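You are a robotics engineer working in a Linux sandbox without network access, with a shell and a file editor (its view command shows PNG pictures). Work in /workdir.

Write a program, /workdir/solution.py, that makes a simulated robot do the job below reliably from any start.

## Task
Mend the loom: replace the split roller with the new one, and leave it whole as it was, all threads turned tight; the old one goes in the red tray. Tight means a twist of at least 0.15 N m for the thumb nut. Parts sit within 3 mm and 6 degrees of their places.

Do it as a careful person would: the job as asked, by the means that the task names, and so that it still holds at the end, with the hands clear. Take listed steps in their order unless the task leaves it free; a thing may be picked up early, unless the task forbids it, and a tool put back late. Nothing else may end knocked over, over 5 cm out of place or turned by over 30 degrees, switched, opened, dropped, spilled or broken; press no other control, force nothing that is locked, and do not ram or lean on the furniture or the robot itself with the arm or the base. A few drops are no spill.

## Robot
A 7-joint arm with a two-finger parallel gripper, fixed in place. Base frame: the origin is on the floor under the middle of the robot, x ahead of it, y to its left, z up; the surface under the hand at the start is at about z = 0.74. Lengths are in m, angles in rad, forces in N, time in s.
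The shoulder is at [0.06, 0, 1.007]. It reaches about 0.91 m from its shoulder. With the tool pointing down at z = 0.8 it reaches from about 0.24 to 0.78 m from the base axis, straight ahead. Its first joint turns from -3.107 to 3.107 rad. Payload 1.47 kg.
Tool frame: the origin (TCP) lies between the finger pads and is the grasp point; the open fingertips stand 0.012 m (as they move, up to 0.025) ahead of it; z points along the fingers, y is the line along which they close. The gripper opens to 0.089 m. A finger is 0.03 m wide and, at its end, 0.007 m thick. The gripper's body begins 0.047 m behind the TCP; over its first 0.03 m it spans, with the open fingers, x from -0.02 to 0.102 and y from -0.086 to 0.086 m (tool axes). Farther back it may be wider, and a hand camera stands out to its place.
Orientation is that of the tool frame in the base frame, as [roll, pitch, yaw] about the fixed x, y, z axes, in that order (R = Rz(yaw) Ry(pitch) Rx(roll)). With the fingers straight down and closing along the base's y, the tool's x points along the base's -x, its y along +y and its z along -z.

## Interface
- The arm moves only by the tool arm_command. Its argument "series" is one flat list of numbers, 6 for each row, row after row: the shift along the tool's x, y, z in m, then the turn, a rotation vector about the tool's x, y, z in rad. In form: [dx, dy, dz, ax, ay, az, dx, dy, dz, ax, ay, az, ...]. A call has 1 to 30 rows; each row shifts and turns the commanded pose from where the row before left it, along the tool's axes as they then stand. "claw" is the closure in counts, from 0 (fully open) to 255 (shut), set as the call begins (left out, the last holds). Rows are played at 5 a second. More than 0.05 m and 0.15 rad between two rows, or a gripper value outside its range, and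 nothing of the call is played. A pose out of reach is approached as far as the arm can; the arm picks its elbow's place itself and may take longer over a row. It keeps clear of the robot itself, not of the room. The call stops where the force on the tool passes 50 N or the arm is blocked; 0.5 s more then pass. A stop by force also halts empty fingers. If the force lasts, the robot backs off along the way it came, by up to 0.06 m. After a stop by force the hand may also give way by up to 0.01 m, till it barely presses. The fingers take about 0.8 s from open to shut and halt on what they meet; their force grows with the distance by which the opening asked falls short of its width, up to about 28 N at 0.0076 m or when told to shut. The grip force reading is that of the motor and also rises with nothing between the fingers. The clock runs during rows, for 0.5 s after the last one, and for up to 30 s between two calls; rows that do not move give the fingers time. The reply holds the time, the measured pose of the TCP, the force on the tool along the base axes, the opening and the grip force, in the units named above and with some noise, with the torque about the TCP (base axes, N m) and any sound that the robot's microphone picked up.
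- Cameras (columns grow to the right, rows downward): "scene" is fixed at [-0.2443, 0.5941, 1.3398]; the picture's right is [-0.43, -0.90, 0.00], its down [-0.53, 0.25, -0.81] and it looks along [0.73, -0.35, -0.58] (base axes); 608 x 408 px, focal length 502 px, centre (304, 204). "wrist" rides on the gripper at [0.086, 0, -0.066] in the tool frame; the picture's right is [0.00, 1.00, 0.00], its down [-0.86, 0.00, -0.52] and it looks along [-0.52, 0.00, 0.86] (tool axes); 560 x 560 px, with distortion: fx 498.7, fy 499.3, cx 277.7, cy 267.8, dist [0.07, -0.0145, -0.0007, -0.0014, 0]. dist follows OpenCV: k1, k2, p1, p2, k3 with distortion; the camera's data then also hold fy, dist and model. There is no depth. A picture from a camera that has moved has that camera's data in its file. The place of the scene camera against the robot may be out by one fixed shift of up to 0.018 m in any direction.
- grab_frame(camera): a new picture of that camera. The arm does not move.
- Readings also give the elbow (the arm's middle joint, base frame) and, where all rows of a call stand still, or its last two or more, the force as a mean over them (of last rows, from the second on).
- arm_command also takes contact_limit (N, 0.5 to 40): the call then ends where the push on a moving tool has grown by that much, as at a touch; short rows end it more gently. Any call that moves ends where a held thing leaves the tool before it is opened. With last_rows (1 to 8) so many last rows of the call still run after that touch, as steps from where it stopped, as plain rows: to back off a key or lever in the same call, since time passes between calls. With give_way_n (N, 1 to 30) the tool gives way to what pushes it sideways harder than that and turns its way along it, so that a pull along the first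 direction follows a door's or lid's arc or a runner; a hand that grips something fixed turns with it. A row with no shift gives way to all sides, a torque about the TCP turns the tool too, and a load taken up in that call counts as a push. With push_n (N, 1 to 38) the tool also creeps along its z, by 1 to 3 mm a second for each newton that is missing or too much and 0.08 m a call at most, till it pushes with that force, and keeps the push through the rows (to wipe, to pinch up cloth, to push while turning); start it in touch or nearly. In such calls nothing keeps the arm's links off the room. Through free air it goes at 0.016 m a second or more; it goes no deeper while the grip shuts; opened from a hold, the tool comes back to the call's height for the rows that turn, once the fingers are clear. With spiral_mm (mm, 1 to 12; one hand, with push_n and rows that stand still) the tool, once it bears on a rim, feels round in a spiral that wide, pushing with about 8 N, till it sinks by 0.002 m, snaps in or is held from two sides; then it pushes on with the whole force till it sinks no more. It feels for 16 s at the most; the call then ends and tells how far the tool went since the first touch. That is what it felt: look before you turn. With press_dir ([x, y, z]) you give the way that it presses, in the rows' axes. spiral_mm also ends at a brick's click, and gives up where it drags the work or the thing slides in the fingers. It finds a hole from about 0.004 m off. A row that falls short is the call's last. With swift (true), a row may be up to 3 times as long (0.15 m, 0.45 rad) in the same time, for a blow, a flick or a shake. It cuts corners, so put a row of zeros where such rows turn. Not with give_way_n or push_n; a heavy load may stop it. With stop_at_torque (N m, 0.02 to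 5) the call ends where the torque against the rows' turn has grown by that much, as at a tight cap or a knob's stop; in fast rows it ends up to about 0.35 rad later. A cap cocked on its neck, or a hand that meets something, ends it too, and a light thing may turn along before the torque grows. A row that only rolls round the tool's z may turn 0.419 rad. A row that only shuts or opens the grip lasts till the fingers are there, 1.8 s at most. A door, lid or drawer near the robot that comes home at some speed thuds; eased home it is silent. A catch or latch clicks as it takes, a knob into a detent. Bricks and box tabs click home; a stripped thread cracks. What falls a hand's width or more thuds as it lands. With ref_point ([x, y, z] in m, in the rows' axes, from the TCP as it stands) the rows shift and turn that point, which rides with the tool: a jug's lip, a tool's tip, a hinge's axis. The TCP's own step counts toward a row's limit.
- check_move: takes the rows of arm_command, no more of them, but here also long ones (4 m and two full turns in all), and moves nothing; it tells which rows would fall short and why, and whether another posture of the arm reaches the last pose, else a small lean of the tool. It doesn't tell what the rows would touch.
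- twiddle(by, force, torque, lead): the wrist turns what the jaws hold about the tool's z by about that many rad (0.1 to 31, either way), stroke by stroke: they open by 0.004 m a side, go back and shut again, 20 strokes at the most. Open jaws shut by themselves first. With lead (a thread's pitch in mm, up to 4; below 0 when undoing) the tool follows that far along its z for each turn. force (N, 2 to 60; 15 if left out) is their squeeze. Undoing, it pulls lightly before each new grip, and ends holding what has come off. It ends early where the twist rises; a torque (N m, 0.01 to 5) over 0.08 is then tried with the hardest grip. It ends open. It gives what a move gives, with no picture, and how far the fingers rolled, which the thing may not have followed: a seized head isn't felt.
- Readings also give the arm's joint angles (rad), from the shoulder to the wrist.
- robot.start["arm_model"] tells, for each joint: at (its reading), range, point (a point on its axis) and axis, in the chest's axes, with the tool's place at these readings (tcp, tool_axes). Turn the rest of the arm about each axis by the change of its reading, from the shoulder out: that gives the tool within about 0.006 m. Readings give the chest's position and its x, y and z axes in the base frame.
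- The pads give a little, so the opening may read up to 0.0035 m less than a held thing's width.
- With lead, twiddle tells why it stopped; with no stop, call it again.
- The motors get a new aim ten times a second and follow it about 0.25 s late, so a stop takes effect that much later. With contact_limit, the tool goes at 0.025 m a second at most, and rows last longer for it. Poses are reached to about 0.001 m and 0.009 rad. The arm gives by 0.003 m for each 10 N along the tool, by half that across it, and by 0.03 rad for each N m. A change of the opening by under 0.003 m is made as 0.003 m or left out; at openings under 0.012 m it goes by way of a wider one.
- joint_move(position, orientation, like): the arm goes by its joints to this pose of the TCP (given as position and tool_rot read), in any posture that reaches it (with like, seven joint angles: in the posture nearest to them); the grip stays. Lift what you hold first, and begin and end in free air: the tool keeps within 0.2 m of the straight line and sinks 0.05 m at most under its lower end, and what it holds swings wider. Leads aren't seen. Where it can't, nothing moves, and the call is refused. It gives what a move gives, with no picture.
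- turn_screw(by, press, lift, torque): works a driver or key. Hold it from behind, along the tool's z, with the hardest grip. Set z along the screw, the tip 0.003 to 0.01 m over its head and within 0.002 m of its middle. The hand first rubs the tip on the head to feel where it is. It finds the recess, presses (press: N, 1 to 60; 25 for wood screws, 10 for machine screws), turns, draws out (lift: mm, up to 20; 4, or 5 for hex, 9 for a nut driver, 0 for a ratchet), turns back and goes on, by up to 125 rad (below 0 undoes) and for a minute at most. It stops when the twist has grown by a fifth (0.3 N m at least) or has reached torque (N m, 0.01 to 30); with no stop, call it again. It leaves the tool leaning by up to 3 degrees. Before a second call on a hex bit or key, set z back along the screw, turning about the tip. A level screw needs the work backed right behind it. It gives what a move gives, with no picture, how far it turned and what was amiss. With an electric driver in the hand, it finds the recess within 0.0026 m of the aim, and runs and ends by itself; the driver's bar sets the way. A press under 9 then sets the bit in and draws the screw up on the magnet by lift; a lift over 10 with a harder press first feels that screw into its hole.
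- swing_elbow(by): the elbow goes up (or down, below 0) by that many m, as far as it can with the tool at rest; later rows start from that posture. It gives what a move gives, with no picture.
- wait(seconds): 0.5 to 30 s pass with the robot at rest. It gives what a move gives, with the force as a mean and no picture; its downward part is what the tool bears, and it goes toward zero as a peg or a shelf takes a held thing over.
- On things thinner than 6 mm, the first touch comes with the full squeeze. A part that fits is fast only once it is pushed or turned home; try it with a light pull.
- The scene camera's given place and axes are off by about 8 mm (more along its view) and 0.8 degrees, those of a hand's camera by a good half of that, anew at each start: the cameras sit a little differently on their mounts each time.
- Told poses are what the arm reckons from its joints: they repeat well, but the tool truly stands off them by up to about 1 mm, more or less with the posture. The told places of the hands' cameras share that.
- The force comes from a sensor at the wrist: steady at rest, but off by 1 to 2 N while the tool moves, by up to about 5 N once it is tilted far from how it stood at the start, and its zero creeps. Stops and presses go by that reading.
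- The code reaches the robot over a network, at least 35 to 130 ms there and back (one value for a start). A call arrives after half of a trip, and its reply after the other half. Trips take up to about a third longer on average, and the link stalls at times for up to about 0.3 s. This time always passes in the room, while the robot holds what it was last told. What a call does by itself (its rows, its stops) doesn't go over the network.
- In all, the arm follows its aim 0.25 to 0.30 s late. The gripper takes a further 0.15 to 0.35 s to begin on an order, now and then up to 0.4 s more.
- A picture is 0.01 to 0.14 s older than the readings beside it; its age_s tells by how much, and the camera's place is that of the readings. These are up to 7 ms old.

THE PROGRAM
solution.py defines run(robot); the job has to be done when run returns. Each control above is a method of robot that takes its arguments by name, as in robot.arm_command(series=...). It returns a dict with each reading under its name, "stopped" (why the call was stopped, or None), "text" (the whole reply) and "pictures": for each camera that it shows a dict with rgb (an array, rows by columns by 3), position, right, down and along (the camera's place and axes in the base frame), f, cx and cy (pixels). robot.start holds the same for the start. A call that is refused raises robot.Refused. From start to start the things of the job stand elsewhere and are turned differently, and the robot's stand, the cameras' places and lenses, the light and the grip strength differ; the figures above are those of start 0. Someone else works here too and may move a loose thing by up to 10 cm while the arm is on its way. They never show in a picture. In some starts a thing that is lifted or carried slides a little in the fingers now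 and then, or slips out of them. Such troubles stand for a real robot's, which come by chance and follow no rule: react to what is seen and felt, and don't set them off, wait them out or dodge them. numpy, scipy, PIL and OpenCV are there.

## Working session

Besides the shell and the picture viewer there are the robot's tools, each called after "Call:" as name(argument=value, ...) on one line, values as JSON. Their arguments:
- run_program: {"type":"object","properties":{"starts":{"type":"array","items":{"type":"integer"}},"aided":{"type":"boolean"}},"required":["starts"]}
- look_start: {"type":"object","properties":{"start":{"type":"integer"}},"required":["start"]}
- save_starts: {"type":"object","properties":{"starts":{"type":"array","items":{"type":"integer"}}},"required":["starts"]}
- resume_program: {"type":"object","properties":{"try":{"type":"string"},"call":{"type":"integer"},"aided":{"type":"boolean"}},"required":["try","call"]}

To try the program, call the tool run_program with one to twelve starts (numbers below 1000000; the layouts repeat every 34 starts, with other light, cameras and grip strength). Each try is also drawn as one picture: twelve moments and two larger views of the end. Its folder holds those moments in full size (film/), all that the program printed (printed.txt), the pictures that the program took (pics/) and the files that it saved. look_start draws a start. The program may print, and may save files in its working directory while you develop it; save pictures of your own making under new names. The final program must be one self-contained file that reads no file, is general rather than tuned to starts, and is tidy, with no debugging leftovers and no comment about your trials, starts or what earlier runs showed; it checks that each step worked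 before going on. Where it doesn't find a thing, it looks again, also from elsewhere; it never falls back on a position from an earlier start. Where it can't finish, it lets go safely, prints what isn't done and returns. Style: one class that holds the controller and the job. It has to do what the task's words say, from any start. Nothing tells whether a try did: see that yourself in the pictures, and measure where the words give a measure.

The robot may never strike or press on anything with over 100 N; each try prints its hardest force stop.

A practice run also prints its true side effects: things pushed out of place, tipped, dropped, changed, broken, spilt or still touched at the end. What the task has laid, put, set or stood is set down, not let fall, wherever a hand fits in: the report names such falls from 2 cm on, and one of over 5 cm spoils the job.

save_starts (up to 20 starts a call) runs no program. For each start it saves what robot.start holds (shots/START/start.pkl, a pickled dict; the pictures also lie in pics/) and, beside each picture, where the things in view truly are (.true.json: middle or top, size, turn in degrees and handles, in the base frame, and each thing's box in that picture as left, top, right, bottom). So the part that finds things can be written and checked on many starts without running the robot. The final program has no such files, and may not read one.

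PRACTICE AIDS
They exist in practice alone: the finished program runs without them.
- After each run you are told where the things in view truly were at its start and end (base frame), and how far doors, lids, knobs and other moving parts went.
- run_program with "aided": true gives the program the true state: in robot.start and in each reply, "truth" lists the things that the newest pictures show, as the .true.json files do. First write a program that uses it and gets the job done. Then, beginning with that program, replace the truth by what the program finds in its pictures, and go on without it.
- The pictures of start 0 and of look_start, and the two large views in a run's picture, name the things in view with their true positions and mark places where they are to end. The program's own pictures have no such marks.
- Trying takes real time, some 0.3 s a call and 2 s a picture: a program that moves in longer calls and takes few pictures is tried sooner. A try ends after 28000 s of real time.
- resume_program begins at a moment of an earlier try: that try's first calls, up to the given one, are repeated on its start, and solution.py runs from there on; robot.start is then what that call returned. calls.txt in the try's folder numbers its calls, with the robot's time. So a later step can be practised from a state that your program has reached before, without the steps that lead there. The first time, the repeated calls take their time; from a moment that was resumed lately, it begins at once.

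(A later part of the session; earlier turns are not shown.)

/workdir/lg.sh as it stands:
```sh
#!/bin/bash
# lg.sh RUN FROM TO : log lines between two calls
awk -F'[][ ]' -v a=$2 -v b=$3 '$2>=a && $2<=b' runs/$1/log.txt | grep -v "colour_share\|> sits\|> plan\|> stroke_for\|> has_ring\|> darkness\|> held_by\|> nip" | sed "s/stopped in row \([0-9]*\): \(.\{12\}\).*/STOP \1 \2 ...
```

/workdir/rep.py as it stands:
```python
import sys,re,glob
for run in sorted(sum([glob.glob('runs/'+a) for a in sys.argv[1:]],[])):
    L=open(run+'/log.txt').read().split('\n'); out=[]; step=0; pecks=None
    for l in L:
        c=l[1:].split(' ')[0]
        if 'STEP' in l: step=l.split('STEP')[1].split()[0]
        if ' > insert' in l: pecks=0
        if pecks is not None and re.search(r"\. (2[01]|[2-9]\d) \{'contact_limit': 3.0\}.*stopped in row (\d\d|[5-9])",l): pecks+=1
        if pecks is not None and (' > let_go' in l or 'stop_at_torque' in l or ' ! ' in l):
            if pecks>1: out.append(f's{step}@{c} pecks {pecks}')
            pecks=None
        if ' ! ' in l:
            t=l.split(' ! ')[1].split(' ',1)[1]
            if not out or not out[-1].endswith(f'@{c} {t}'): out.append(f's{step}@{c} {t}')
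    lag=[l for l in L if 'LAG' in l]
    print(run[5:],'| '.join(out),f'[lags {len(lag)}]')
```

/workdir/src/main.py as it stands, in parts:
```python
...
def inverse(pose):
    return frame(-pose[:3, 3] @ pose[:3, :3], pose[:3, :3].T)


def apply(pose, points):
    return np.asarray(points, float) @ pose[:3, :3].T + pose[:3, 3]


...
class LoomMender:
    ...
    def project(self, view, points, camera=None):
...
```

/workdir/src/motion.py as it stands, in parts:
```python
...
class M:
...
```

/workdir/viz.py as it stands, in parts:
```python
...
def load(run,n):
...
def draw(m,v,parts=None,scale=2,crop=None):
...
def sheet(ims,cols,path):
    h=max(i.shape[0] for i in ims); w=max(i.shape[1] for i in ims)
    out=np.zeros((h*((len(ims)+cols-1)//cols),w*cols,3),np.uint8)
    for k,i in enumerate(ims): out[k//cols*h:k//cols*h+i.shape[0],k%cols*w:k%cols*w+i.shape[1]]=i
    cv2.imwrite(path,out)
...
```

Call:
run_program(starts=[22,3,4,5,13,14,15,16], aided=true)

```text
start 22: the program ran to its end; ended at 1020 s after 508 calls; force stops 0; side effects: none; picture: runs/025_start22/film.png
truly, at the start (base frame, m): roller middle [0.435, 0.534, 0.793], turned 45.0 degrees; spring bar middle [0.453, 0.515, 0.823], turned -45.0 degrees; roller middle [0.281, 0.657, 0.766], turned -79.0 degrees; spring bar middle [0.586, 0.383, 0.823], turned -45.0 degrees; thumb nut middle [0.414, 0.477, 0.834], turned -45.0 degrees; thumb nut middle [0.492, 0.554, 0.834], turned -45.0 degrees; thumb nut middle [0.547, 0.344, 0.834], turned -45.0 degrees; thumb nut middle [0.625, 0.421, 0.834], turned -45.0 degrees; split roller middle [0.604, 0.364, 0.793], turned 45.0 degrees; scrap tray top [0.714, 0.247, 0.756], turned -45.0 degrees
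truly, at the end (base frame, m): roller middle [0.432, 0.536, 0.793], turned 45.0 degrees; spring bar middle [0.451, 0.518, 0.823], turned -45.0 degrees; roller middle [0.601, 0.366, 0.793], turned -135.0 degrees; spring bar middle [0.584, 0.386, 0.823], turned -45.0 degrees; thumb nut middle [0.412, 0.479, 0.834], turned -68.0 degrees; thumb nut middle [0.49, 0.557, 0.834], turned -68.0 degrees; thumb nut middle [0.545, 0.346, 0.834], turned -98.0 degrees; thumb nut middle [0.623, 0.424, 0.834], turned 60.0 degrees; split roller middle [0.713, 0.248, 0.77], turned 45.0 degrees; scrap tray top [0.714, 0.248, 0.756], turned -45.0 degrees; loom frame middle [0.517, 0.452, 0.793], turned -45.0 degrees; green project board middle [0.509, 0.411, 0.748], turned -45.0 degrees; red tray middle [0.714, 0.248, 0.763], turned -45.0 degrees; leaflet middle [0.822, 0.565, 0.873], turned -57.0 degrees
Trying again: the thumb nut slipped out of the fingers.
The loom is mended.

start 3: the program ran to its end; ended at 697 s after 405 calls; force stops 0; side effects: none; picture: runs/025_start3/film.png
truly, at the start (base frame, m): roller middle [0.399, 0.428, 0.793], turned 45.0 degrees; spring bar middle [0.418, 0.409, 0.823], turned -45.0 degrees; roller middle [0.258, 0.411, 0.766], turned 155.0 degrees; spring bar middle [0.551, 0.276, 0.823], turned -45.0 degrees; thumb nut middle [0.379, 0.371, 0.834], turned -45.0 degrees; thumb nut middle [0.457, 0.448, 0.834], turned -45.0 degrees; thumb nut middle [0.512, 0.238, 0.834], turned -45.0 degrees; thumb nut middle [0.59, 0.315, 0.834], turned -45.0 degrees; split roller middle [0.569, 0.258, 0.793], turned 45.0 degrees; scrap tray top [0.679, 0.141, 0.756], turned -45.0 degrees; loom frame middle [0.484, 0.343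, 0.793], turned -45.0 degrees; green project board middle [0.474, 0.304, 0.748], turned -45.0 degrees; red tray middle [0.679, 0.141, 0.763], turned -45.0 degrees
truly, at the end (base frame, m): roller middle [0.403, 0.426, 0.793], turned 45.0 degrees; spring bar middle [0.421, 0.408, 0.823], turned -45.0 degrees; roller middle [0.572, 0.256, 0.793], turned 45.0 degrees; spring bar middle [0.555, 0.275, 0.823], turned -45.0 degrees; thumb nut middle [0.382, 0.369, 0.834], turned -66.0 degrees; thumb nut middle [0.46, 0.446, 0.834], turned -68.0 degrees; thumb nut middle [0.515, 0.236, 0.834], turned -72.0 degrees; thumb nut middle [0.593, 0.314, 0.834], turned -113.0 degrees; split roller middle [0.68, 0.141, 0.77], turned 45.0 degrees; loom frame middle [0.488, 0.341, 0.793], turned -45.0 degrees; green project board middle [0.474, 0.304, 0.748], turned -45.0 degrees; red tray middle [0.679, 0.141, 0.763], turned -45.0 degrees; leaflet middle [0.708, 0.51, 0.873], turned -39.0 degrees
The loom is mended.

start 4: the program ran to its end; ended at 792 s after 464 calls; force stops 0; side effects: none; picture: runs/025_start4/film.png
truly, at the start (base frame, m): roller middle [0.435, 0.463, 0.793], turned 45.0 degrees; spring bar middle [0.453, 0.445, 0.823], turned -45.0 degrees; roller middle [0.386, 0.552, 0.766], turned 92.0 degrees; spring bar middle [0.586, 0.312, 0.823], turned -45.0 degrees; thumb nut middle [0.414, 0.406, 0.834], turned -45.0 degrees; thumb nut middle [0.492, 0.484, 0.834], turned -45.0 degrees; thumb nut middle [0.547, 0.273, 0.834], turned -45.0 degrees; thumb nut middle [0.625, 0.351, 0.834], turned -45.0 degrees; split roller middle [0.605, 0.293, 0.793], turned 45.0 degrees; scrap tray top [0.714, 0.177, 0.756], turned -45.0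 degrees; loom frame middle [0.52, 0.378, 0.793], turned -45.0 degrees; green project board middle [0.509, 0.339, 0.748], turned -45.0 degrees
truly, at the end (base frame, m): spring bar middle [0.458, 0.441, 0.823], turned -45.0 degrees; roller middle [0.61, 0.29, 0.793], turned 45.0 degrees; spring bar middle [0.592, 0.308, 0.823], turned -45.0 degrees; thumb nut middle [0.552, 0.269, 0.834], turned -64.0 degrees; thumb nut middle [0.63, 0.347, 0.834], turned -38.0 degrees; split roller middle [0.716, 0.176, 0.77], turned 45.0 degrees; scrap tray top [0.714, 0.177, 0.756], turned -45.0 degrees; loom frame middle [0.524, 0.375, 0.793], turned -45.0 degrees; green project board middle [0.509, 0.339, 0.748], turned -45.0 degrees; red tray middle [0.714, 0.177, 0.763], turned -45.0 degrees; leaflet middle [0.836, 0.514, 0.873], turned -30.0 degrees
Trying again: the fingers did not close on the thumb nut.
The loom is mended.

start 5: the program ran to its end; ended at 737 s after 416 calls; force stops 0; side effects: none; picture: runs/025_start5/film.png
truly, at the start (base frame, m): roller middle [0.364, 0.463, 0.793], turned 45.0 degrees; spring bar middle [0.383, 0.445, 0.823], turned -45.0 degrees; roller middle [0.304, 0.602, 0.766], turned -1.0 degrees; spring bar middle [0.515, 0.312, 0.823], turned -45.0 degrees; thumb nut middle [0.344, 0.406, 0.834], turned -45.0 degrees; thumb nut middle [0.421, 0.484, 0.834], turned -45.0 degrees; thumb nut middle [0.477, 0.273, 0.834], turned -45.0 degrees; thumb nut middle [0.554, 0.351, 0.834], turned -45.0 degrees; split roller middle [0.534, 0.294, 0.793], turned 45.0 degrees; scrap tray top [0.643, 0.177, 0.756], turned -45.0 degrees; loom frame middle [0.449, 0.378, 0.793], turned -45.0 degrees; green project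 board middle [0.438, 0.339, 0.748], turned -45.0 degrees
truly, at the end (base frame, m): roller middle [0.364, 0.461, 0.793], turned 45.0 degrees; spring bar middle [0.383, 0.442, 0.823], turned -45.0 degrees; roller middle [0.533, 0.29, 0.793], turned 45.0 degrees; spring bar middle [0.515, 0.308, 0.823], turned -45.0 degrees; thumb nut middle [0.344, 0.403, 0.834], turned -69.0 degrees; thumb nut middle [0.421, 0.481, 0.834], turned -68.0 degrees; thumb nut middle [0.477, 0.27, 0.834], turned 167.0 degrees; thumb nut middle [0.554, 0.348, 0.834], turned 173.0 degrees; split roller middle [0.643, 0.177, 0.77], turned 45.0 degrees; scrap tray top [0.644, 0.177, 0.756], turned -45.0 degrees; loom frame middle [0.449, 0.376, 0.793], turned -45.0 degrees; green project board middle [0.438, 0.34, 0.748], turned -45.0 degrees; red tray middle [0.644, 0.177, 0.763], turned -45.0 degrees; leaflet middle [0.672, 0.566, 0.873], turned -49.0 degrees
The loom is mended.

start 13: the program ran to its end; ended at 736 s after 322 calls; force stops 0; side effects: none; picture: runs/025_start13/film.png
truly, at the start (base frame, m): roller middle [0.435, 0.463, 0.793], turned 45.0 degrees; spring bar middle [0.453, 0.445, 0.823], turned -45.0 degrees; roller middle [0.295, 0.488, 0.766], turned -63.0 degrees; spring bar middle [0.586, 0.312, 0.823], turned -45.0 degrees; thumb nut middle [0.414, 0.406, 0.834], turned -45.0 degrees; thumb nut middle [0.492, 0.484, 0.834], turned -45.0 degrees; thumb nut middle [0.547, 0.273, 0.834], turned -45.0 degrees; thumb nut middle [0.625, 0.351, 0.834], turned -45.0 degrees; split roller middle [0.604, 0.294, 0.793], turned 45.0 degrees; scrap tray top [0.714, 0.177, 0.756], turned -45.0 degrees
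truly, at the end (base frame, m): roller middle [0.435, 0.464, 0.793], turned 45.0 degrees; spring bar middle [0.454, 0.445, 0.823], turned -45.0 degrees; roller middle [0.295, 0.488, 0.766], turned -63.0 degrees; spring bar middle [0.588, 0.313, 0.823], turned -45.0 degrees; thumb nut middle [0.415, 0.406, 0.834], turned -45.0 degrees; thumb nut middle [0.493, 0.484, 0.834], turned -45.0 degrees; thumb nut middle [0.496, 0.214, 0.76], turned 127.0 degrees; thumb nut middle [0.701, 0.253, 0.766], turned -67.0 degrees; split roller middle [0.606, 0.295, 0.793], turned 45.0 degrees; scrap tray top [0.715, 0.177, 0.756], turned -45.0 degrees; red tray middle [0.715, 0.177, 0.763], turned -45.0 degrees; loom frame middle [0.521, 0.379, 0.793], turned -45.0 degrees; green project board middle [0.509, 0.34, 0.748], turned -45.0 degrees; leaflet middle [0.729, 0.576, 0.873], turned -54.0 degrees
Trying again: the thumb nut slipped out of the fingers.
Trying again: the fingers met something on their way to the thumb nut.
Trying again: the fingers met something on their way to the thumb nut.
Trying again: the fingers met something on their way to the thumb nut.
Trying again: the fingers met something on their way to the thumb nut.
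Trying again: the fingers met something on their way to the thumb nut.
Trying again: the fingers met something on their way to the thumb nut.
Trying again: the fingers met something on their way to the thumb nut.
Trying again: the fingers met something on their way to the thumb nut.
Trying again: the fingers met something on their way to the thumb nut.
Stopped: the fingers met something on their way to the thumb nut. Not done: take off the far thumb nut; take off the spring bar; lay the split roller in the tray; put in the new roller; put back the spring bar; screw on the far thumb nut; screw on the near thumb nut; tighten a thumb nut at the other end; tighten a thumb nut at the other end; check the result.

start 14: the program ran to its end; ended at 877 s after 465 calls; force stops 0; side effects: none; picture: runs/025_start14/film.png
truly, at the start (base frame, m): roller middle [0.329, 0.499, 0.793], turned 45.0 degrees; spring bar middle [0.347, 0.48, 0.823], turned -45.0 degrees; roller middle [0.174, 0.467, 0.766], turned 69.0 degrees; spring bar middle [0.48, 0.347, 0.823], turned -45.0 degrees; thumb nut middle [0.308, 0.441, 0.834], turned -45.0 degrees; thumb nut middle [0.386, 0.519, 0.834], turned -45.0 degrees; thumb nut middle [0.441, 0.308, 0.834], turned -45.0 degrees; thumb nut middle [0.519, 0.386, 0.834], turned -45.0 degrees; split roller middle [0.498, 0.329, 0.793], turned 45.0 degrees; scrap tray top [0.608, 0.212, 0.756], turned -45.0 degrees; loom frame middle [0.414, 0.414, 0.793], turned -45.0 degrees; green project board middle [0.403, 0.375, 0.748], turned -45.0 degrees
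truly, at the end (base frame, m): spring bar middle [0.345, 0.478, 0.823], turned -46.0 degrees; roller middle [0.495, 0.325, 0.793], turned 44.0 degrees; spring bar middle [0.477, 0.344, 0.823], turned -46.0 degrees; thumb nut middle [0.438, 0.306, 0.834], turned -154.0 degrees; thumb nut middle [0.516, 0.383, 0.834], turned -65.0 degrees; split roller middle [0.608, 0.211, 0.77], turned 45.0 degrees; scrap tray top [0.608, 0.212, 0.756], turned -45.0 degrees; loom frame middle [0.411, 0.411, 0.793], turned -46.0 degrees; green project board middle [0.403, 0.375, 0.748], turned -45.0 degrees; red tray middle [0.608, 0.212, 0.763], turned -45.0 degrees; leaflet middle [0.581, 0.624, 0.873], turned -35.0 degrees
Trying again: the thumb nut slipped out of the fingers.
Trying again: the thumb nut slipped out of the fingers.
The loom is mended.

start 15: the program ran to its end; ended at 748 s after 423 calls; force stops 0; side effects: none; picture: runs/025_start15/film.png
truly, at the start (base frame, m): roller middle [0.364, 0.534, 0.793], turned 45.0 degrees; spring bar middle [0.383, 0.516, 0.823], turned -45.0 degrees; roller middle [0.187, 0.606, 0.766], turned 111.0 degrees; spring bar middle [0.515, 0.383, 0.823], turned -45.0 degrees; thumb nut middle [0.344, 0.477, 0.834], turned -45.0 degrees; thumb nut middle [0.421, 0.554, 0.834], turned -45.0 degrees; thumb nut middle [0.477, 0.344, 0.834], turned -45.0 degrees; thumb nut middle [0.554, 0.421, 0.834], turned -45.0 degrees; split roller middle [0.534, 0.364, 0.793], turned 45.0 degrees; scrap tray top [0.643, 0.247, 0.756], turned -45.0 degrees; loom frame middle [0.449, 0.449, 0.793], turned -45.0 degrees; green project board middle [0.438, 0.41, 0.748], turned -45.0 degrees; red tray middle [0.643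, 0.247, 0.763], turned -45.0 degrees; leaflet middle [0.693, 0.552, 0.873], turned -47.0 degrees
truly, at the end (base frame, m): roller middle [0.363, 0.536, 0.793], turned 45.0 degrees; spring bar middle [0.382, 0.518, 0.823], turned -45.0 degrees; roller middle [0.536, 0.369, 0.793], turned 46.0 degrees; spring bar middle [0.516, 0.387, 0.823], turned -44.0 degrees; thumb nut middle [0.344, 0.478, 0.834], turned -66.0 degrees; thumb nut middle [0.421, 0.557, 0.834], turned -65.0 degrees; thumb nut middle [0.478, 0.347, 0.834], turned -65.0 degrees; thumb nut middle [0.555, 0.425, 0.834], turned 161.0 degrees; split roller middle [0.644, 0.249, 0.77], turned 45.0 degrees; loom frame middle [0.449, 0.452, 0.793], turned -45.0 degrees; green project board middle [0.438, 0.41, 0.748], turned -45.0 degrees; leaflet middle [0.693, 0.552, 0.873], turned -47.0 degrees; red tray middle [0.644, 0.248, 0.763], turned -45.0 degrees
The loom is mended.

start 16: the program ran to its end; ended at 845 s after 468 calls; force stops 0; side effects: none; picture: runs/025_start16/film.png
truly, at the start (base frame, m): roller middle [0.293, 0.463, 0.793], turned 45.0 degrees; spring bar middle [0.312, 0.445, 0.823], turned -45.0 degrees; roller middle [0.207, 0.609, 0.766], turned -130.0 degrees; spring bar middle [0.445, 0.312, 0.823], turned -45.0 degrees; thumb nut middle [0.273, 0.406, 0.834], turned -45.0 degrees; thumb nut middle [0.351, 0.484, 0.834], turned -45.0 degrees; thumb nut middle [0.406, 0.273, 0.834], turned -45.0 degrees; thumb nut middle [0.484, 0.351, 0.834], turned -45.0 degrees; split roller middle [0.463, 0.294, 0.793], turned 45.0 degrees; scrap tray top [0.573, 0.177, 0.756], turned -45.0 degrees; loom frame middle [0.378, 0.378, 0.793], turned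 -45.0 degrees; green project board middle [0.368, 0.339, 0.748], turned -45.0 degrees; leaflet middle [0.628, 0.538, 0.873], turned -58.0 degrees; red tray middle [0.573, 0.177, 0.763], turned -45.0 degrees
truly, at the end (base frame, m): roller middle [0.293, 0.464, 0.793], turned 45.0 degrees; spring bar middle [0.311, 0.445, 0.823], turned -45.0 degrees; roller middle [0.461, 0.293, 0.793], turned -135.0 degrees; spring bar middle [0.443, 0.312, 0.823], turned -45.0 degrees; thumb nut middle [0.272, 0.407, 0.834], turned -69.0 degrees; thumb nut middle [0.35, 0.484, 0.834], turned -68.0 degrees; thumb nut middle [0.405, 0.273, 0.834], turned -80.0 degrees; thumb nut middle [0.483, 0.351, 0.834], turned -145.0 degrees; split roller middle [0.572, 0.178, 0.77], turned 45.0 degrees; scrap tray top [0.573, 0.177, 0.756], turned -45.0 degrees; loom frame middle [0.377, 0.379, 0.793], turned -45.0 degrees; green project board middle [0.368, 0.34, 0.748], turned -45.0 degrees; red tray middle [0.573, 0.177, 0.763], turned -45.0 degrees; leaflet middle [0.628, 0.538, 0.873], turned -58.0 degrees
Trying again: the thumb nut slipped out of the fingers.
Trying again: the thumb nut slipped out of the fingers.
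The loom is mended.
```

```bash
cd /workdir; python rep.py '025_*' | cut -c1-330; python drops.py '025_*' | cut -c1-170; c=$(grep -m1 slipped runs/025_start13/log.txt | cut -c2-4); ./lg.sh 025_start13 $((c-3)) $((c+24)) 170 | grep -v "snap\|claw': 0\|> examine\|= examine\|= sits"
```

```text
025_start13 s3@151 the thumb nut slipped out of the fingers| s3@167 the fingers met something on their way to the thumb nut| s3@185 the fingers met something on their way to the thumb nut| s3@203 the fingers met something on their way to the thumb nut| s3@221 the fingers met something on their way to the thumb nut| s3@239 the fi
025_start14 s2@78 the thumb nut slipped out of the fingers| s2@97 the thumb nut slipped out of the fingers| s2@99 joint_move None [lags 1]
025_start15 s7@224 pecks 2| s8@245 pecks 2 [lags 0]
025_start16 s3@159 the thumb nut slipped out of the fingers| s3@161 joint_move None| s9@342 the thumb nut slipped out of the fingers [lags 1]
025_start22 s2@86 the thumb nut slipped out of the fingers| s6@259 pecks 2 [lags 3]
025_start3 s7@210 pecks 2 [lags 0]
025_start4 s7@212 pecks 2| s8@220 the fingers did not close on the thumb nut| s8@250 pecks 2| s9@369 pecks 10 [lags 0]
025_start5  [lags 0]
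025_start13 [151 291s thumb nut 26 ['row 8'] hand [114.  -5. 134.] -> (array([217.,  36.,  14.]), -23.0, 127)
025_start14 [78 173s thumb nut 30 ['row 16'] hand [ 98. -97. 134.] -> (array([ 96., -88.,  10.]), -64.0, 52)
025_start14 [97 214s thumb nut 22 ['row 13'] hand [  99. -118.  133.] -> (array([  99., -107.,   12.]), -48.0, 90)
025_start16 [159 321s thumb nut 27 ['row 5'] hand [103.  34. 133.] -> (array([97., 44., 84.]), 194.0, 53)
025_start16 [342 642s thumb nut 30 ['row 4'] hand [ 101. -134.  130.] -> (array([ 104., -138.,    8.]), 157.0, 0)
025_start22 [86 195s thumb nut 30 ['row 25'] hand [ 100. -128.  132.] -> (array([  99., -120.,    8.]), 57.0, 0)
[148 285s] . 11 [626.7 352.4 860.6] F [-0.1, -0.2, 0.1] T 0.01 w 0.0255 q7 -1.775 
[149 288s] . 9 {'cl': 3.0} [626.3 352.6 865.8] F [0.2, -0.3, -0.4] T 0.0 w 0.0255 q7 -1.777 
[149 288s] = held_by_thread False
[150 288s] . 1 [626.4 352.3 873.8] F [0.1, -0.1, -0.5] T 0.0 w 0.0255 q7 -1.78 
[150 288s] > set_down
[151 291s] . 26 [598.9 296.8 886.1] F [0.0, 0.2, 0.2] T 0.0 w 0.0 q7 -1.082 ['heard: thud', 'STOP 8 the held thi
[151 291s] ! set_down the thumb nut slipped out of the fingers
[151 291s] > stand_clear
[152 292s] . 1 [598.9 296.7 886.1] F [0.18, -0.18, -0.05] T 0.0 w 0.0 q7 -1.086 
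[152 292s] > relocate thumb nut
[154 295s] fit [32] frame 7 0.6 moved [ 0.3 0.3 0. 0. 0. -1.3] err [0.7 1.3 0.2]
[154 295s] fit [32] nut 1 0.16 moved [ 1. -2.1 0.9 6.9 -0. 0. ] err [-74.6 98.1 74.6]
[154 295s] > find thumb nut
[156 297s] recognise [33] thumb nut ('at', array([712.1, 248.4, 757.2]), 'tilt', 52.0, 'err', array([ 5.5, -1.6, -3.9])) cpu 2.5
[162 314s] recognise [34, 35, 36] thumb nut ('at', array([712.1, 248.1, 757.2]), 'tilt', 52.0, 'err', array([ 5.6, -1.8, -3.9])) cpu 10.2
[162 314s] > lay_aside thumb nut
[162 314s] plan 3.47 [ 0. -12.8 28.6 907.6 -0. -0. ] 0.041 spin 0.0 cpu 1.4
[162 314s] > take thumb nut
[163 331s] . 25 {'claw': 137} [699.3 255.2 844.7] F [0.29, -0.1, -0.07] T 0.01 w 0.041 q7 -1.957 
[164 331s] fit [37] nut 1 0.59 moved [-0.3 0.7 0.9 0. -7.3 5.7] err [ 4.4 -1.6 -3.9]
[165 332s] . 2 [698.1 255.9 809.3] F [0.1, 0.1, 0.3] T -0.01 w 0.041 q7 -1.953 
[166 334s] . 9 {'cl': 3.0} [698. 255.4 798.7] F [0.1, -0.1, 0.5] T 0.01 w 0.041 q7 -1.95 ['STOP 6 the force on
[167 335s] . 5 {'cl': 3.0} [697.9 255.5 798.7] F [0.0, -0.2, 0.7] T 0.0 w 0.041 q7 -1.95 ['STOP 3 the force on
[167 335s] ! take the fingers met something on their way to the thumb nut
[167 335s] ! lay_aside the fingers met something on their way to the thumb nut
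[167 335s] > stand_clear
[167 335s] > let_go
[168 336s] . 1 {'claw': 137} [698. 255.5 798.7] F [-0.01, -0.2, 0.62] T 0.0 w 0.041 q7 -1.95 
[169 338s] . 6 [698.3 255.4 858.5] F [0.07, -0.23, -0.01] T 0.0 w 0.041 q7 -1.977 
[170 338s] . 1 [697. 256.7 881.2] F [0.4, -0.1, -0.4] T 0.0 w 0.041 q7 -1.99 
[170 338s] LAG [ 1.4 0.4 0.3 -0.5 0.8 -1.7]
[170 338s] > relocate thumb nut
[172 343s] fit [38] frame 7 0.61 moved [0. 0. 0. 0. 0. 0.2] err [0.7 1.3 0.2]
[172 343s] fit [38] nut 1 0.15 moved [ 1. -2.2 0.8 6.4 -0. 0. ] err [-74.6 98. 74.5]
[172 343s] > find thumb nut
[174 345s] recognise [39] thumb nut ('at', array([713.7, 248.2, 763.9]), 'tilt', 90.0, 'err', array([ 5.4, -1.5, -2.1])) cpu 2.3
```

```bash
cd /workdir && python - <<'E'
from viz import *
ims=[]
for n in (34,35,36,37):
    m,v=load('025_start13',n)
    c=m.project(v,np.array([.712,.248,.764])).astype(int).clip(130,430)
    ims.append(draw(m,v,[m.tray],1,(c[0]-130,c[1]-130,c[0]+130,c[1]+130)))
    print([t for t in v.truth if t['name']=='thumb nut' and t.get('tilt')], M.apply(M.inverse(m.tray.pose),[.709,.249,.766])*1000)
sheet(ims,4,'o.png')
E
grep -h "Q\[" runs/025_start14/log.txt runs/025_start16/log.txt | sed 's/F \[.*q7/q7/' | cut -c1-150 | head -24
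```

```text
[{'name': 'thumb nut', 'centre': [0.701, 0.253, 0.766], 'size': [0.026, 0.026, 0.016], 'yaw': -68.0, 'tilt': 127, 'foot_top_z': [0.747, 0.784]}] [ 54.5  -45.85  14.39]
[{'name': 'thumb nut', 'centre': [0.701, 0.253, 0.766], 'size': [0.026, 0.026, 0.016], 'yaw': -68.0, 'tilt': 127, 'foot_top_z': [0.747, 0.784]}] [ 54.5  -45.85  14.39]
[{'name': 'thumb nut', 'centre': [0.701, 0.253, 0.766], 'size': [0.026, 0.026, 0.016], 'yaw': -68.0, 'tilt': 127, 'foot_top_z': [0.747, 0.784]}] [ 54.5  -45.85  14.39]
[{'name': 'thumb nut', 'centre': [0.701, 0.253, 0.766], 'size': [0.026, 0.026, 0.016], 'yaw': -68.0, 'tilt': 127, 'foot_top_z': [0.747, 0.784]}] [ 54.5  -45.85  14.39]
[33 92s]       . 11  [441.  308.1 859.9] q7 -1.834 Q[-0.2  0.3  1.   2.1 -0.4  0.9 -1.8] 
[34 94s]       . 1 {'claw': 149} [441.  308.2 859.9] q7 -1.833 Q[-0.2  0.3  1.   2.1 -0.4  0.9 -1.8] 
[39 103s]       . 11  [441.  307.9 860.1] q7 -1.801 Q[-0.3  0.4  1.   2.1 -0.4  0.9 -1.8] 
[40 104s]       . 1 {'claw': 149} [441.  308.  860.1] q7 -1.801 Q[-0.3  0.4  1.   2.1 -0.4  0.9 -1.8] 
[45 114s]       . 11  [441.  308.1 860.6] q7 -1.758 Q[-0.3  0.4  1.1  2.1 -0.5  0.9 -1.8] 
[46 115s]       . 1 {'claw': 149} [441.  308.1 860.6] q7 -1.758 Q[-0.3  0.4  1.1  2.1 -0.5  0.9 -1.8] 
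[51 124s]       . 11  [440.9 308.  860.4] q7 -1.717 Q[-0.4  0.5  1.2  2.1 -0.5  0.9 -1.7] 
[52 125s]       . 1 {'claw': 149} [441.  308.  860.4] q7 -1.717 Q[-0.4  0.5  1.2  2.1 -0.5  0.9 -1.7] 
[57 134s]       . 11  [440.8 308.1 860.3] q7 -1.677 Q[-0.4  0.5  1.2  2.1 -0.6  0.9 -1.7] 
[58 136s]       . 1 {'claw': 149} [440.8 308.1 860.3] q7 -1.677 Q[-0.4  0.5  1.2  2.1 -0.6  0.9 -1.7] 
[63 145s]       . 11  [440.3 307.9 860.1] q7 -1.646 Q[-0.5  0.5  1.2  2.1 -0.6  1.  -1.6] 
[64 146s]       . 1 {'claw': 149} [440.3 308.  860.1] q7 -1.646 Q[-0.5  0.5  1.2  2.1 -0.6  1.  -1.6] 
[69 155s]       . 11  [440.5 307.7 859.9] q7 -1.611 Q[-0.5  0.6  1.3  2.1 -0.7  1.  -1.6] 
[70 156s]       . 1 {'claw': 149} [440.7 307.9 860.3] q7 -1.613 Q[-0.5  0.6  1.3  2.1 -0.7  1.  -1.6] 
[75 166s]       . 11  [441.  307.9 860.5] q7 -1.588 Q[-0.5  0.6  1.3  2.1 -0.7  1.  -1.6] 
[76 168s]       . 9 {'contact_limit': 3.0} [440.9 308.1 865.5] q7 -1.59 Q[-0.5  0.6  1.3  2.1 -0.7  1.  -1.6] 
[77 169s]       . 1  [440.8 308.  873.2] q7 -1.599 Q[-0.5  0.6  1.3  2.1 -0.7  1.  -1.6] 
[78 173s]       . 30  [412.8 275.1 885.4] q7 -0.131 Q[-0.6  0.1  1.3  2.2 -0.2  0.9 -0.1] ['stopped in row 16: the held thing left the tool; the comma
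[79 174s]       . 1  [412.8 275.1 885.4] q7 -0.133 Q[-0.6  0.1  1.3  2.2 -0.2  0.9 -0.1] 
[80 176s]       . 6 {'claw': 0} [441.8 308.8 957.6] q7 -0.168 Q[-0.6 -0.2  1.2  2.2  0.2  0.8 -0.2] 
[84 185s]       . 18 {'claw': 0} [451.6 241.3 929.3] q7 1.107 Q[-1.1 -0.4  1.6  2.1  0.5  1.1  1.1] 
[86 191s]       . 25 {'claw': 0} [386.5 324.5 928.9] q7 -1.08 Q[-0.7  0.4  1.6  2.1 -0.5  1.1 -1.1] 
[88 195s]       . 18 {'claw': 0} [387.5 257.5 933.2] q7 0.644 Q[-1.8  0.5  2.4  2.7 -0.9  0.4  0.6] 
[90 204s]       . 10 {'claw': 137} [419.3 282.6 839.2] q7 -0.307 Q[-1.4 -0.3  2.   2.2  0.4  0.8 -0.3] 
```

View /workdir/o.png

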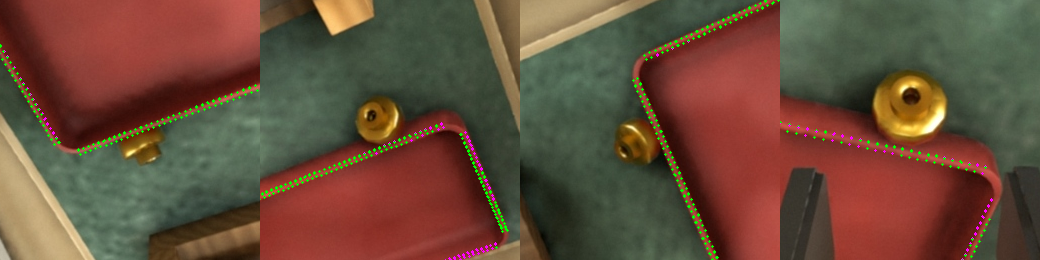

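```bash
cd /workdir && ./lg.sh 025_start4 312 370 150 | grep -v "snap\|> examine\|= examine\|= sits" | grep -v "\. [1-4] \[" | cut -c1-130 | head -50; ./lg.sh 025_start3 200 211 150 | grep -v "snap" | cut -c1-130
```

```text
[313 567s] = nip True
[313 567s] > let_go
[314 568s] . 1 {'claw': 149} [628.5 348. 859.7] F [0.0, -0.05, -0.28] T -0.02 w 0.0373 q7 -1.178 
[315 570s] . 6 [628.6 348.1 919.6] F [-0.23, 0.03, -0.48] T -0.04 w 0.0373 q7 -1.215 
[316 570s] fit [66] frame 8 0.47 moved [-0.2 -0.3 -0. 0. 0. -3.8] err [ 1.1 -1.6 0.2]
[316 570s] fit [66] nut 1 0.76 moved [-0.4 -0. -0.2 1.6 -0. -0. ] err [ 1.3 -0.6 -0.5]
[316 570s] STEP 9 fasten thumb nut
[316 570s] = stroke_for (0, 4.1887902047863905)
[316 570s] > lay_aside thumb nut
[316 570s] > pick thumb nut
[316 570s] plan 0.5 [ 0. 0. 28.3 0. 0. 0. ] 0.037000000000000005 spin 0.0 cpu 0.1
[316 570s] > take thumb nut
[317 576s] . 26 {'claw': 149} [496. 211.2 840.2] F [0.29, -0.02, -0.5] T -0.01 w 0.0373 q7 1.368 
[318 576s] fit [67] nut 1 0.75 moved [-0.4 0.2 -0. 0. 0. 0. ] err [ 0.8 -0.6 -0.4]
[320 579s] . 9 {'cl': 3.0} [495.6 210.7 779.8] F [0.1, -0.5, -1.1] T -0.04 w 0.0373 q7 1.47 
[321 581s] . 1 {'claw': 255} [496.5 211.2 779.9] F [-0.02, -0.02, -0.41] T -0.03 w 0.0257 q7 1.47 
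[322 581s] fit [68] nut 1 0.58 moved [-0.3 0. 1.7 0. 0. 0. ] err [ 2. -1.8 1.1]
[322 581s] in hand vs aim [-0.3 0. 1.7 -0. -0. -0. ] vs first [-0.1 -0.7 0.6 2. 0. -0. ]
[323 582s] . 3 {'cl': 5} [496.5 211. 788.2] F [0.1, 0.4, -0.8] T -0.03 w 0.0257 q7 1.457 
[323 582s] > start_thread thumb nut
[323 582s] > insert
[324 588s] . 30 [551.5 269.1 885.3] F [0.1, 0.2, -1.0] T -0.04 w 0.0257 q7 -1.707 Q[-0.3 0.6 1. 1.8 -0.6 1.1 -1.7] 
[326 590s] fit [69] nut 1 0.56 moved [-0.2 -0. 1.9 0. 0. 0. ] err [-0.6 0.3 1.8]
[326 590s] in hand vs aim [-0.2 -0. 1.9 0. 0. 0. ] vs first [ 0.1 -0. 0.2 0. 0. 0. ]
[326 590s] fit [69] frame 8 0.47 moved [ 0.2 0.9 0. 0. 0. -5.2] err [ 2. -1.1 0.2]
[328 594s] . 20 {'cl': 3.0} [552.2 269.6 863. ] F [-0.1, 0.1, 0.0] T -0.03 w 0.0257 q7 -1.677 Q[-0.3 0.7 1. 1.8 -0.7 1.1 -1.7] ['S
[329 596s] . 13 {'cl': 3.0} [552.2 269.6 863. ] F [0.1, 0.1, 0.1] T -0.03 w 0.0257 q7 -1.677 Q[-0.3 0.7 1. 1.8 -0.7 1.1 -1.7] ['ST
[332 600s] . 20 {'cl': 3.0} [551.4 269.6 862.8] F [-0.3, -0.2, 0.2] T -0.02 w 0.0257 q7 -1.67 Q[-0.3 0.7 1. 1.8 -0.6 1.1 -1.7] ['S
[333 601s] . 13 {'cl': 3.0} [551.7 270.4 862.8] F [-0.1, -0.3, 0.4] T -0.02 w 0.0257 q7 -1.669 Q[-0.3 0.7 1. 1.8 -0.6 1.1 -1.7] ['
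[336 605s] . 20 {'cl': 3.0} [553.1 268.8 862.9] F [0.1, 0.1, 0.1] T -0.03 w 0.0257 q7 -1.674 Q[-0.3 0.7 1. 1.8 -0.6 1.1 -1.7] ['ST
[337 607s] . 13 {'cl': 3.0} [553.1 268.8 862.9] F [-0.2, -0.1, 0.2] T -0.02 w 0.0257 q7 -1.674 Q[-0.3 0.7 1. 1.8 -0.6 1.1 -1.7] ['
[340 611s] . 20 {'cl': 3.0} [553.1 270.5 862.5] F [0.2, 0.3, 0.1] T -0.03 w 0.0257 q7 -1.672 Q[-0.3 0.7 1. 1.8 -0.6 1.1 -1.7] ['ST
[341 612s] . 13 {'cl': 3.0} [553. 270.5 862.5] F [0.1, 0.1, 0.5] T -0.03 w 0.0257 q7 -1.672 Q[-0.3 0.7 1. 1.8 -0.6 1.1 -1.7] ['STO
[344 616s] . 20 {'cl': 3.0} [551.6 269.1 862.7] F [0.2, 0.1, 0.3] T -0.02 w 0.0257 q7 -1.674 Q[-0.3 0.7 1. 1.8 -0.6 1.1 -1.7] ['ST
[345 618s] . 13 {'cl': 3.0} [551.5 269.1 862.7] F [0.1, 0.1, 0.3] T -0.01 w 0.0257 q7 -1.674 Q[-0.3 0.7 1. 1.8 -0.6 1.1 -1.7] ['ST
[347 620s] . 5 [551.4 269.7 875.3] F [0.13, -0.04, -0.66] T -0.02 w 0.0257 q7 -1.689 Q[-0.3 0.7 1. 1.8 -0.6 1.1 -1.7] 
[348 620s] fit [70] nut 1 0.56 moved [-0.2 0. 1.8 -0. -0. -0. ] err [-0.9 1.1 1.1]
[348 620s] in hand vs aim [-0.2 0. 1.8 0. 0. 0. ] vs first [ 0.1 -0. 0.1 0. 0. 0. ]
[348 620s] fit [70] frame 8 0.46 moved [-0.2 -0. 0. 0. 0. 0. ] err [ 1.8 -1. 0.2]
[350 625s] . 21 {'cl': 3.0} [551.9 269.7 862.5] F [0.1, -0.2, 0.7] T -0.02 w 0.0257 q7 -1.681 Q[-0.3 0.7 1. 1.8 -0.6 1.1 -1.7] ['S
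[351 626s] . 13 {'cl': 3.0} [551.9 269.7 862.5] F [0.1, -0.2, 0.5] T -0.02 w 0.0257 q7 -1.681 Q[-0.3 0.7 1. 1.8 -0.6 1.1 -1.7] ['S
[354 630s] . 20 {'cl': 3.0} [551.8 271.8 862.8] F [0.0, 0.0, 0.1] T -0.02 w 0.0257 q7 -1.682 Q[-0.3 0.7 1. 1.8 -0.6 1.1 -1.7] ['ST
[355 632s] . 13 {'cl': 3.0} [551.7 271.8 862.8] F [0.1, -0.1, 0.1] T -0.02 w 0.0257 q7 -1.682 Q[-0.3 0.7 1. 1.8 -0.6 1.1 -1.7] ['S
[358 636s] . 21 {'cl': 3.0} [552.1 268.6 862.7] F [0.0, -0.1, -0.1] T -0.04 w 0.0257 q7 -1.684 Q[-0.3 0.7 1. 1.8 -0.6 1.1 -1.7] ['
[359 637s] . 13 {'cl': 3.0} [552.1 268.6 862.7] F [-0.2, 0.0, 0.5] T -0.03 w 0.0257 q7 -1.686 Q[-0.3 0.7 1. 1.8 -0.6 1.1 -1.7] ['S
[362 642s] . 21 {'cl': 3.0} [553.3 270.4 862.7] F [0.2, -0.3, 0.3] T -0.04 w 0.0257 q7 -1.684 Q[-0.3 0.7 1. 1.8 -0.6 1.1 -1.7] ['S
[363 643s] . 13 {'cl': 3.0} [553.2 270.4 862.7] F [-0.1, -0.3, 0.5] T -0.04 w 0.0257 q7 -1.684 Q[-0.3 0.7 1. 1.8 -0.6 1.1 -1.7] ['
[366 648s] . 20 {'cl': 3.0} [550. 270.6 861.8] F [-0.4, 0.4, 0.3] T -0.03 w 0.0257 q7 -1.681 Q[-0.3 0.7 1. 1.8 -0.6 1.1 -1.7] ['ST
[367 650s] . 12 {'cl': 3.0} [549.6 270.8 859.8] F [0.2, 0.9, 0.3] T 0.0 w 0.0251 q7 -1.679 Q[-0.3 0.7 1. 1.8 -0.6 1.1 -1.7] ['STOP
[368 651s] . 9 {'cl': 3.0} [549.6 270.8 859.8] F [-0.1, 0.8, 0.0] T -0.04 w 0.0251 q7 -1.676 Q[-0.3 0.7 1. 1.8 -0.6 1.1 -1.7] ['ST
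[200 380s] fit [45] bar 1 0.5 moved [-0.2 0.1 0. 0. 0. -0.5] err [-0. 0.6 0. ]
[201 382s] . 2 [487.6 342.8 821.5] F [-0.1, 0.2, 0.5] T -0.01 w 0.0323 q7 0.319 Q[-0.1 0.7 0.9 1.9 -0.7 1. 0.3] 
[202 384s] . 9 {'cl': 3.0} [487.8 342.9 797.5] F [0.1, 0.0, 0.4] T -0.02 w 0.0323 q7 0.34 
[203 385s] . 1 {'claw': 255} [487.8 342.8 797.4] F [-0.03, -0.08, 0.48] T -0.03 w 0.0158 q7 0.34 
[204 387s] . 3 {'cl': 5} [487.5 342.8 805.1] F [-0.2, -0.2, -0.2] T -0.01 w 0.0158 q7 0.342 Q[-0.1 0.7 0.9 1.9 -0.7 0.9 0.3] 
[204 387s] > insert
[205 390s] . 12 [552.6 276.2 874.3] F [0.14, 0.12, -0.04] T -0.02 w 0.0158 q7 0.103 Q[-0.3 0.6 1. 1.7 -0.6 1.1 0.1] 
[206 390s] fit [46] bar 1 0.45 moved [-0.6 -0.6 -0.2 1.1 -0. 0.6] err [ 0.2 0.5 -0.1]
[206 390s] in hand vs aim [-0.6 -0.6 -0.2 1.1 -0. 0.6] vs first 
[206 390s] fit [46] frame 6 0.59 moved [-0.3 0.2 -0. 0. 0. 0.3] err [0.7 0.7 0.5]
[207 391s] . 3 [553.7 277.1 867.6] F [0.03, -0.07, -0.1] T -0.03 w 0.0158 q7 0.11 Q[-0.3 0.6 1. 1.7 -0.6 1.1 0.1] 
[208 393s] . 25 {'cl': 3.0} [553.8 276.9 862. ] F [0.0, 0.1, 0.0] T -0.01 w 0.0158 q7 0.113 Q[-0.3 0.7 0.9 1.8 -0.6 1.1 0.1] ['STO
[209 397s] . 21 {'cl': 3.0} [554. 276.8 841.5] F [-0.3, -0.1, 0.8] T 0.0 w 0.0158 q7 0.127 Q[-0.2 0.7 0.9 1.8 -0.6 1. 0.1] ['STOP 
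[210 398s] . 5 {'cl': 3.0} [554. 276.8 841.5] F [-0.6, -0.4, 1.5] T -0.03 w 0.0158 q7 0.127 Q[-0.2 0.7 0.9 1.8 -0.6 1. 0.1] ['STOP
[210 398s] > let_go
[211 400s] . 1 {'claw': 163} [554. 276.8 841.5] F [-0.07, -0.07, 0.56] T -0.01 w 0.032 q7 0.127 Q[-0.2 0.7 0.9 1.8 -0.6 1. 0.1] 
```

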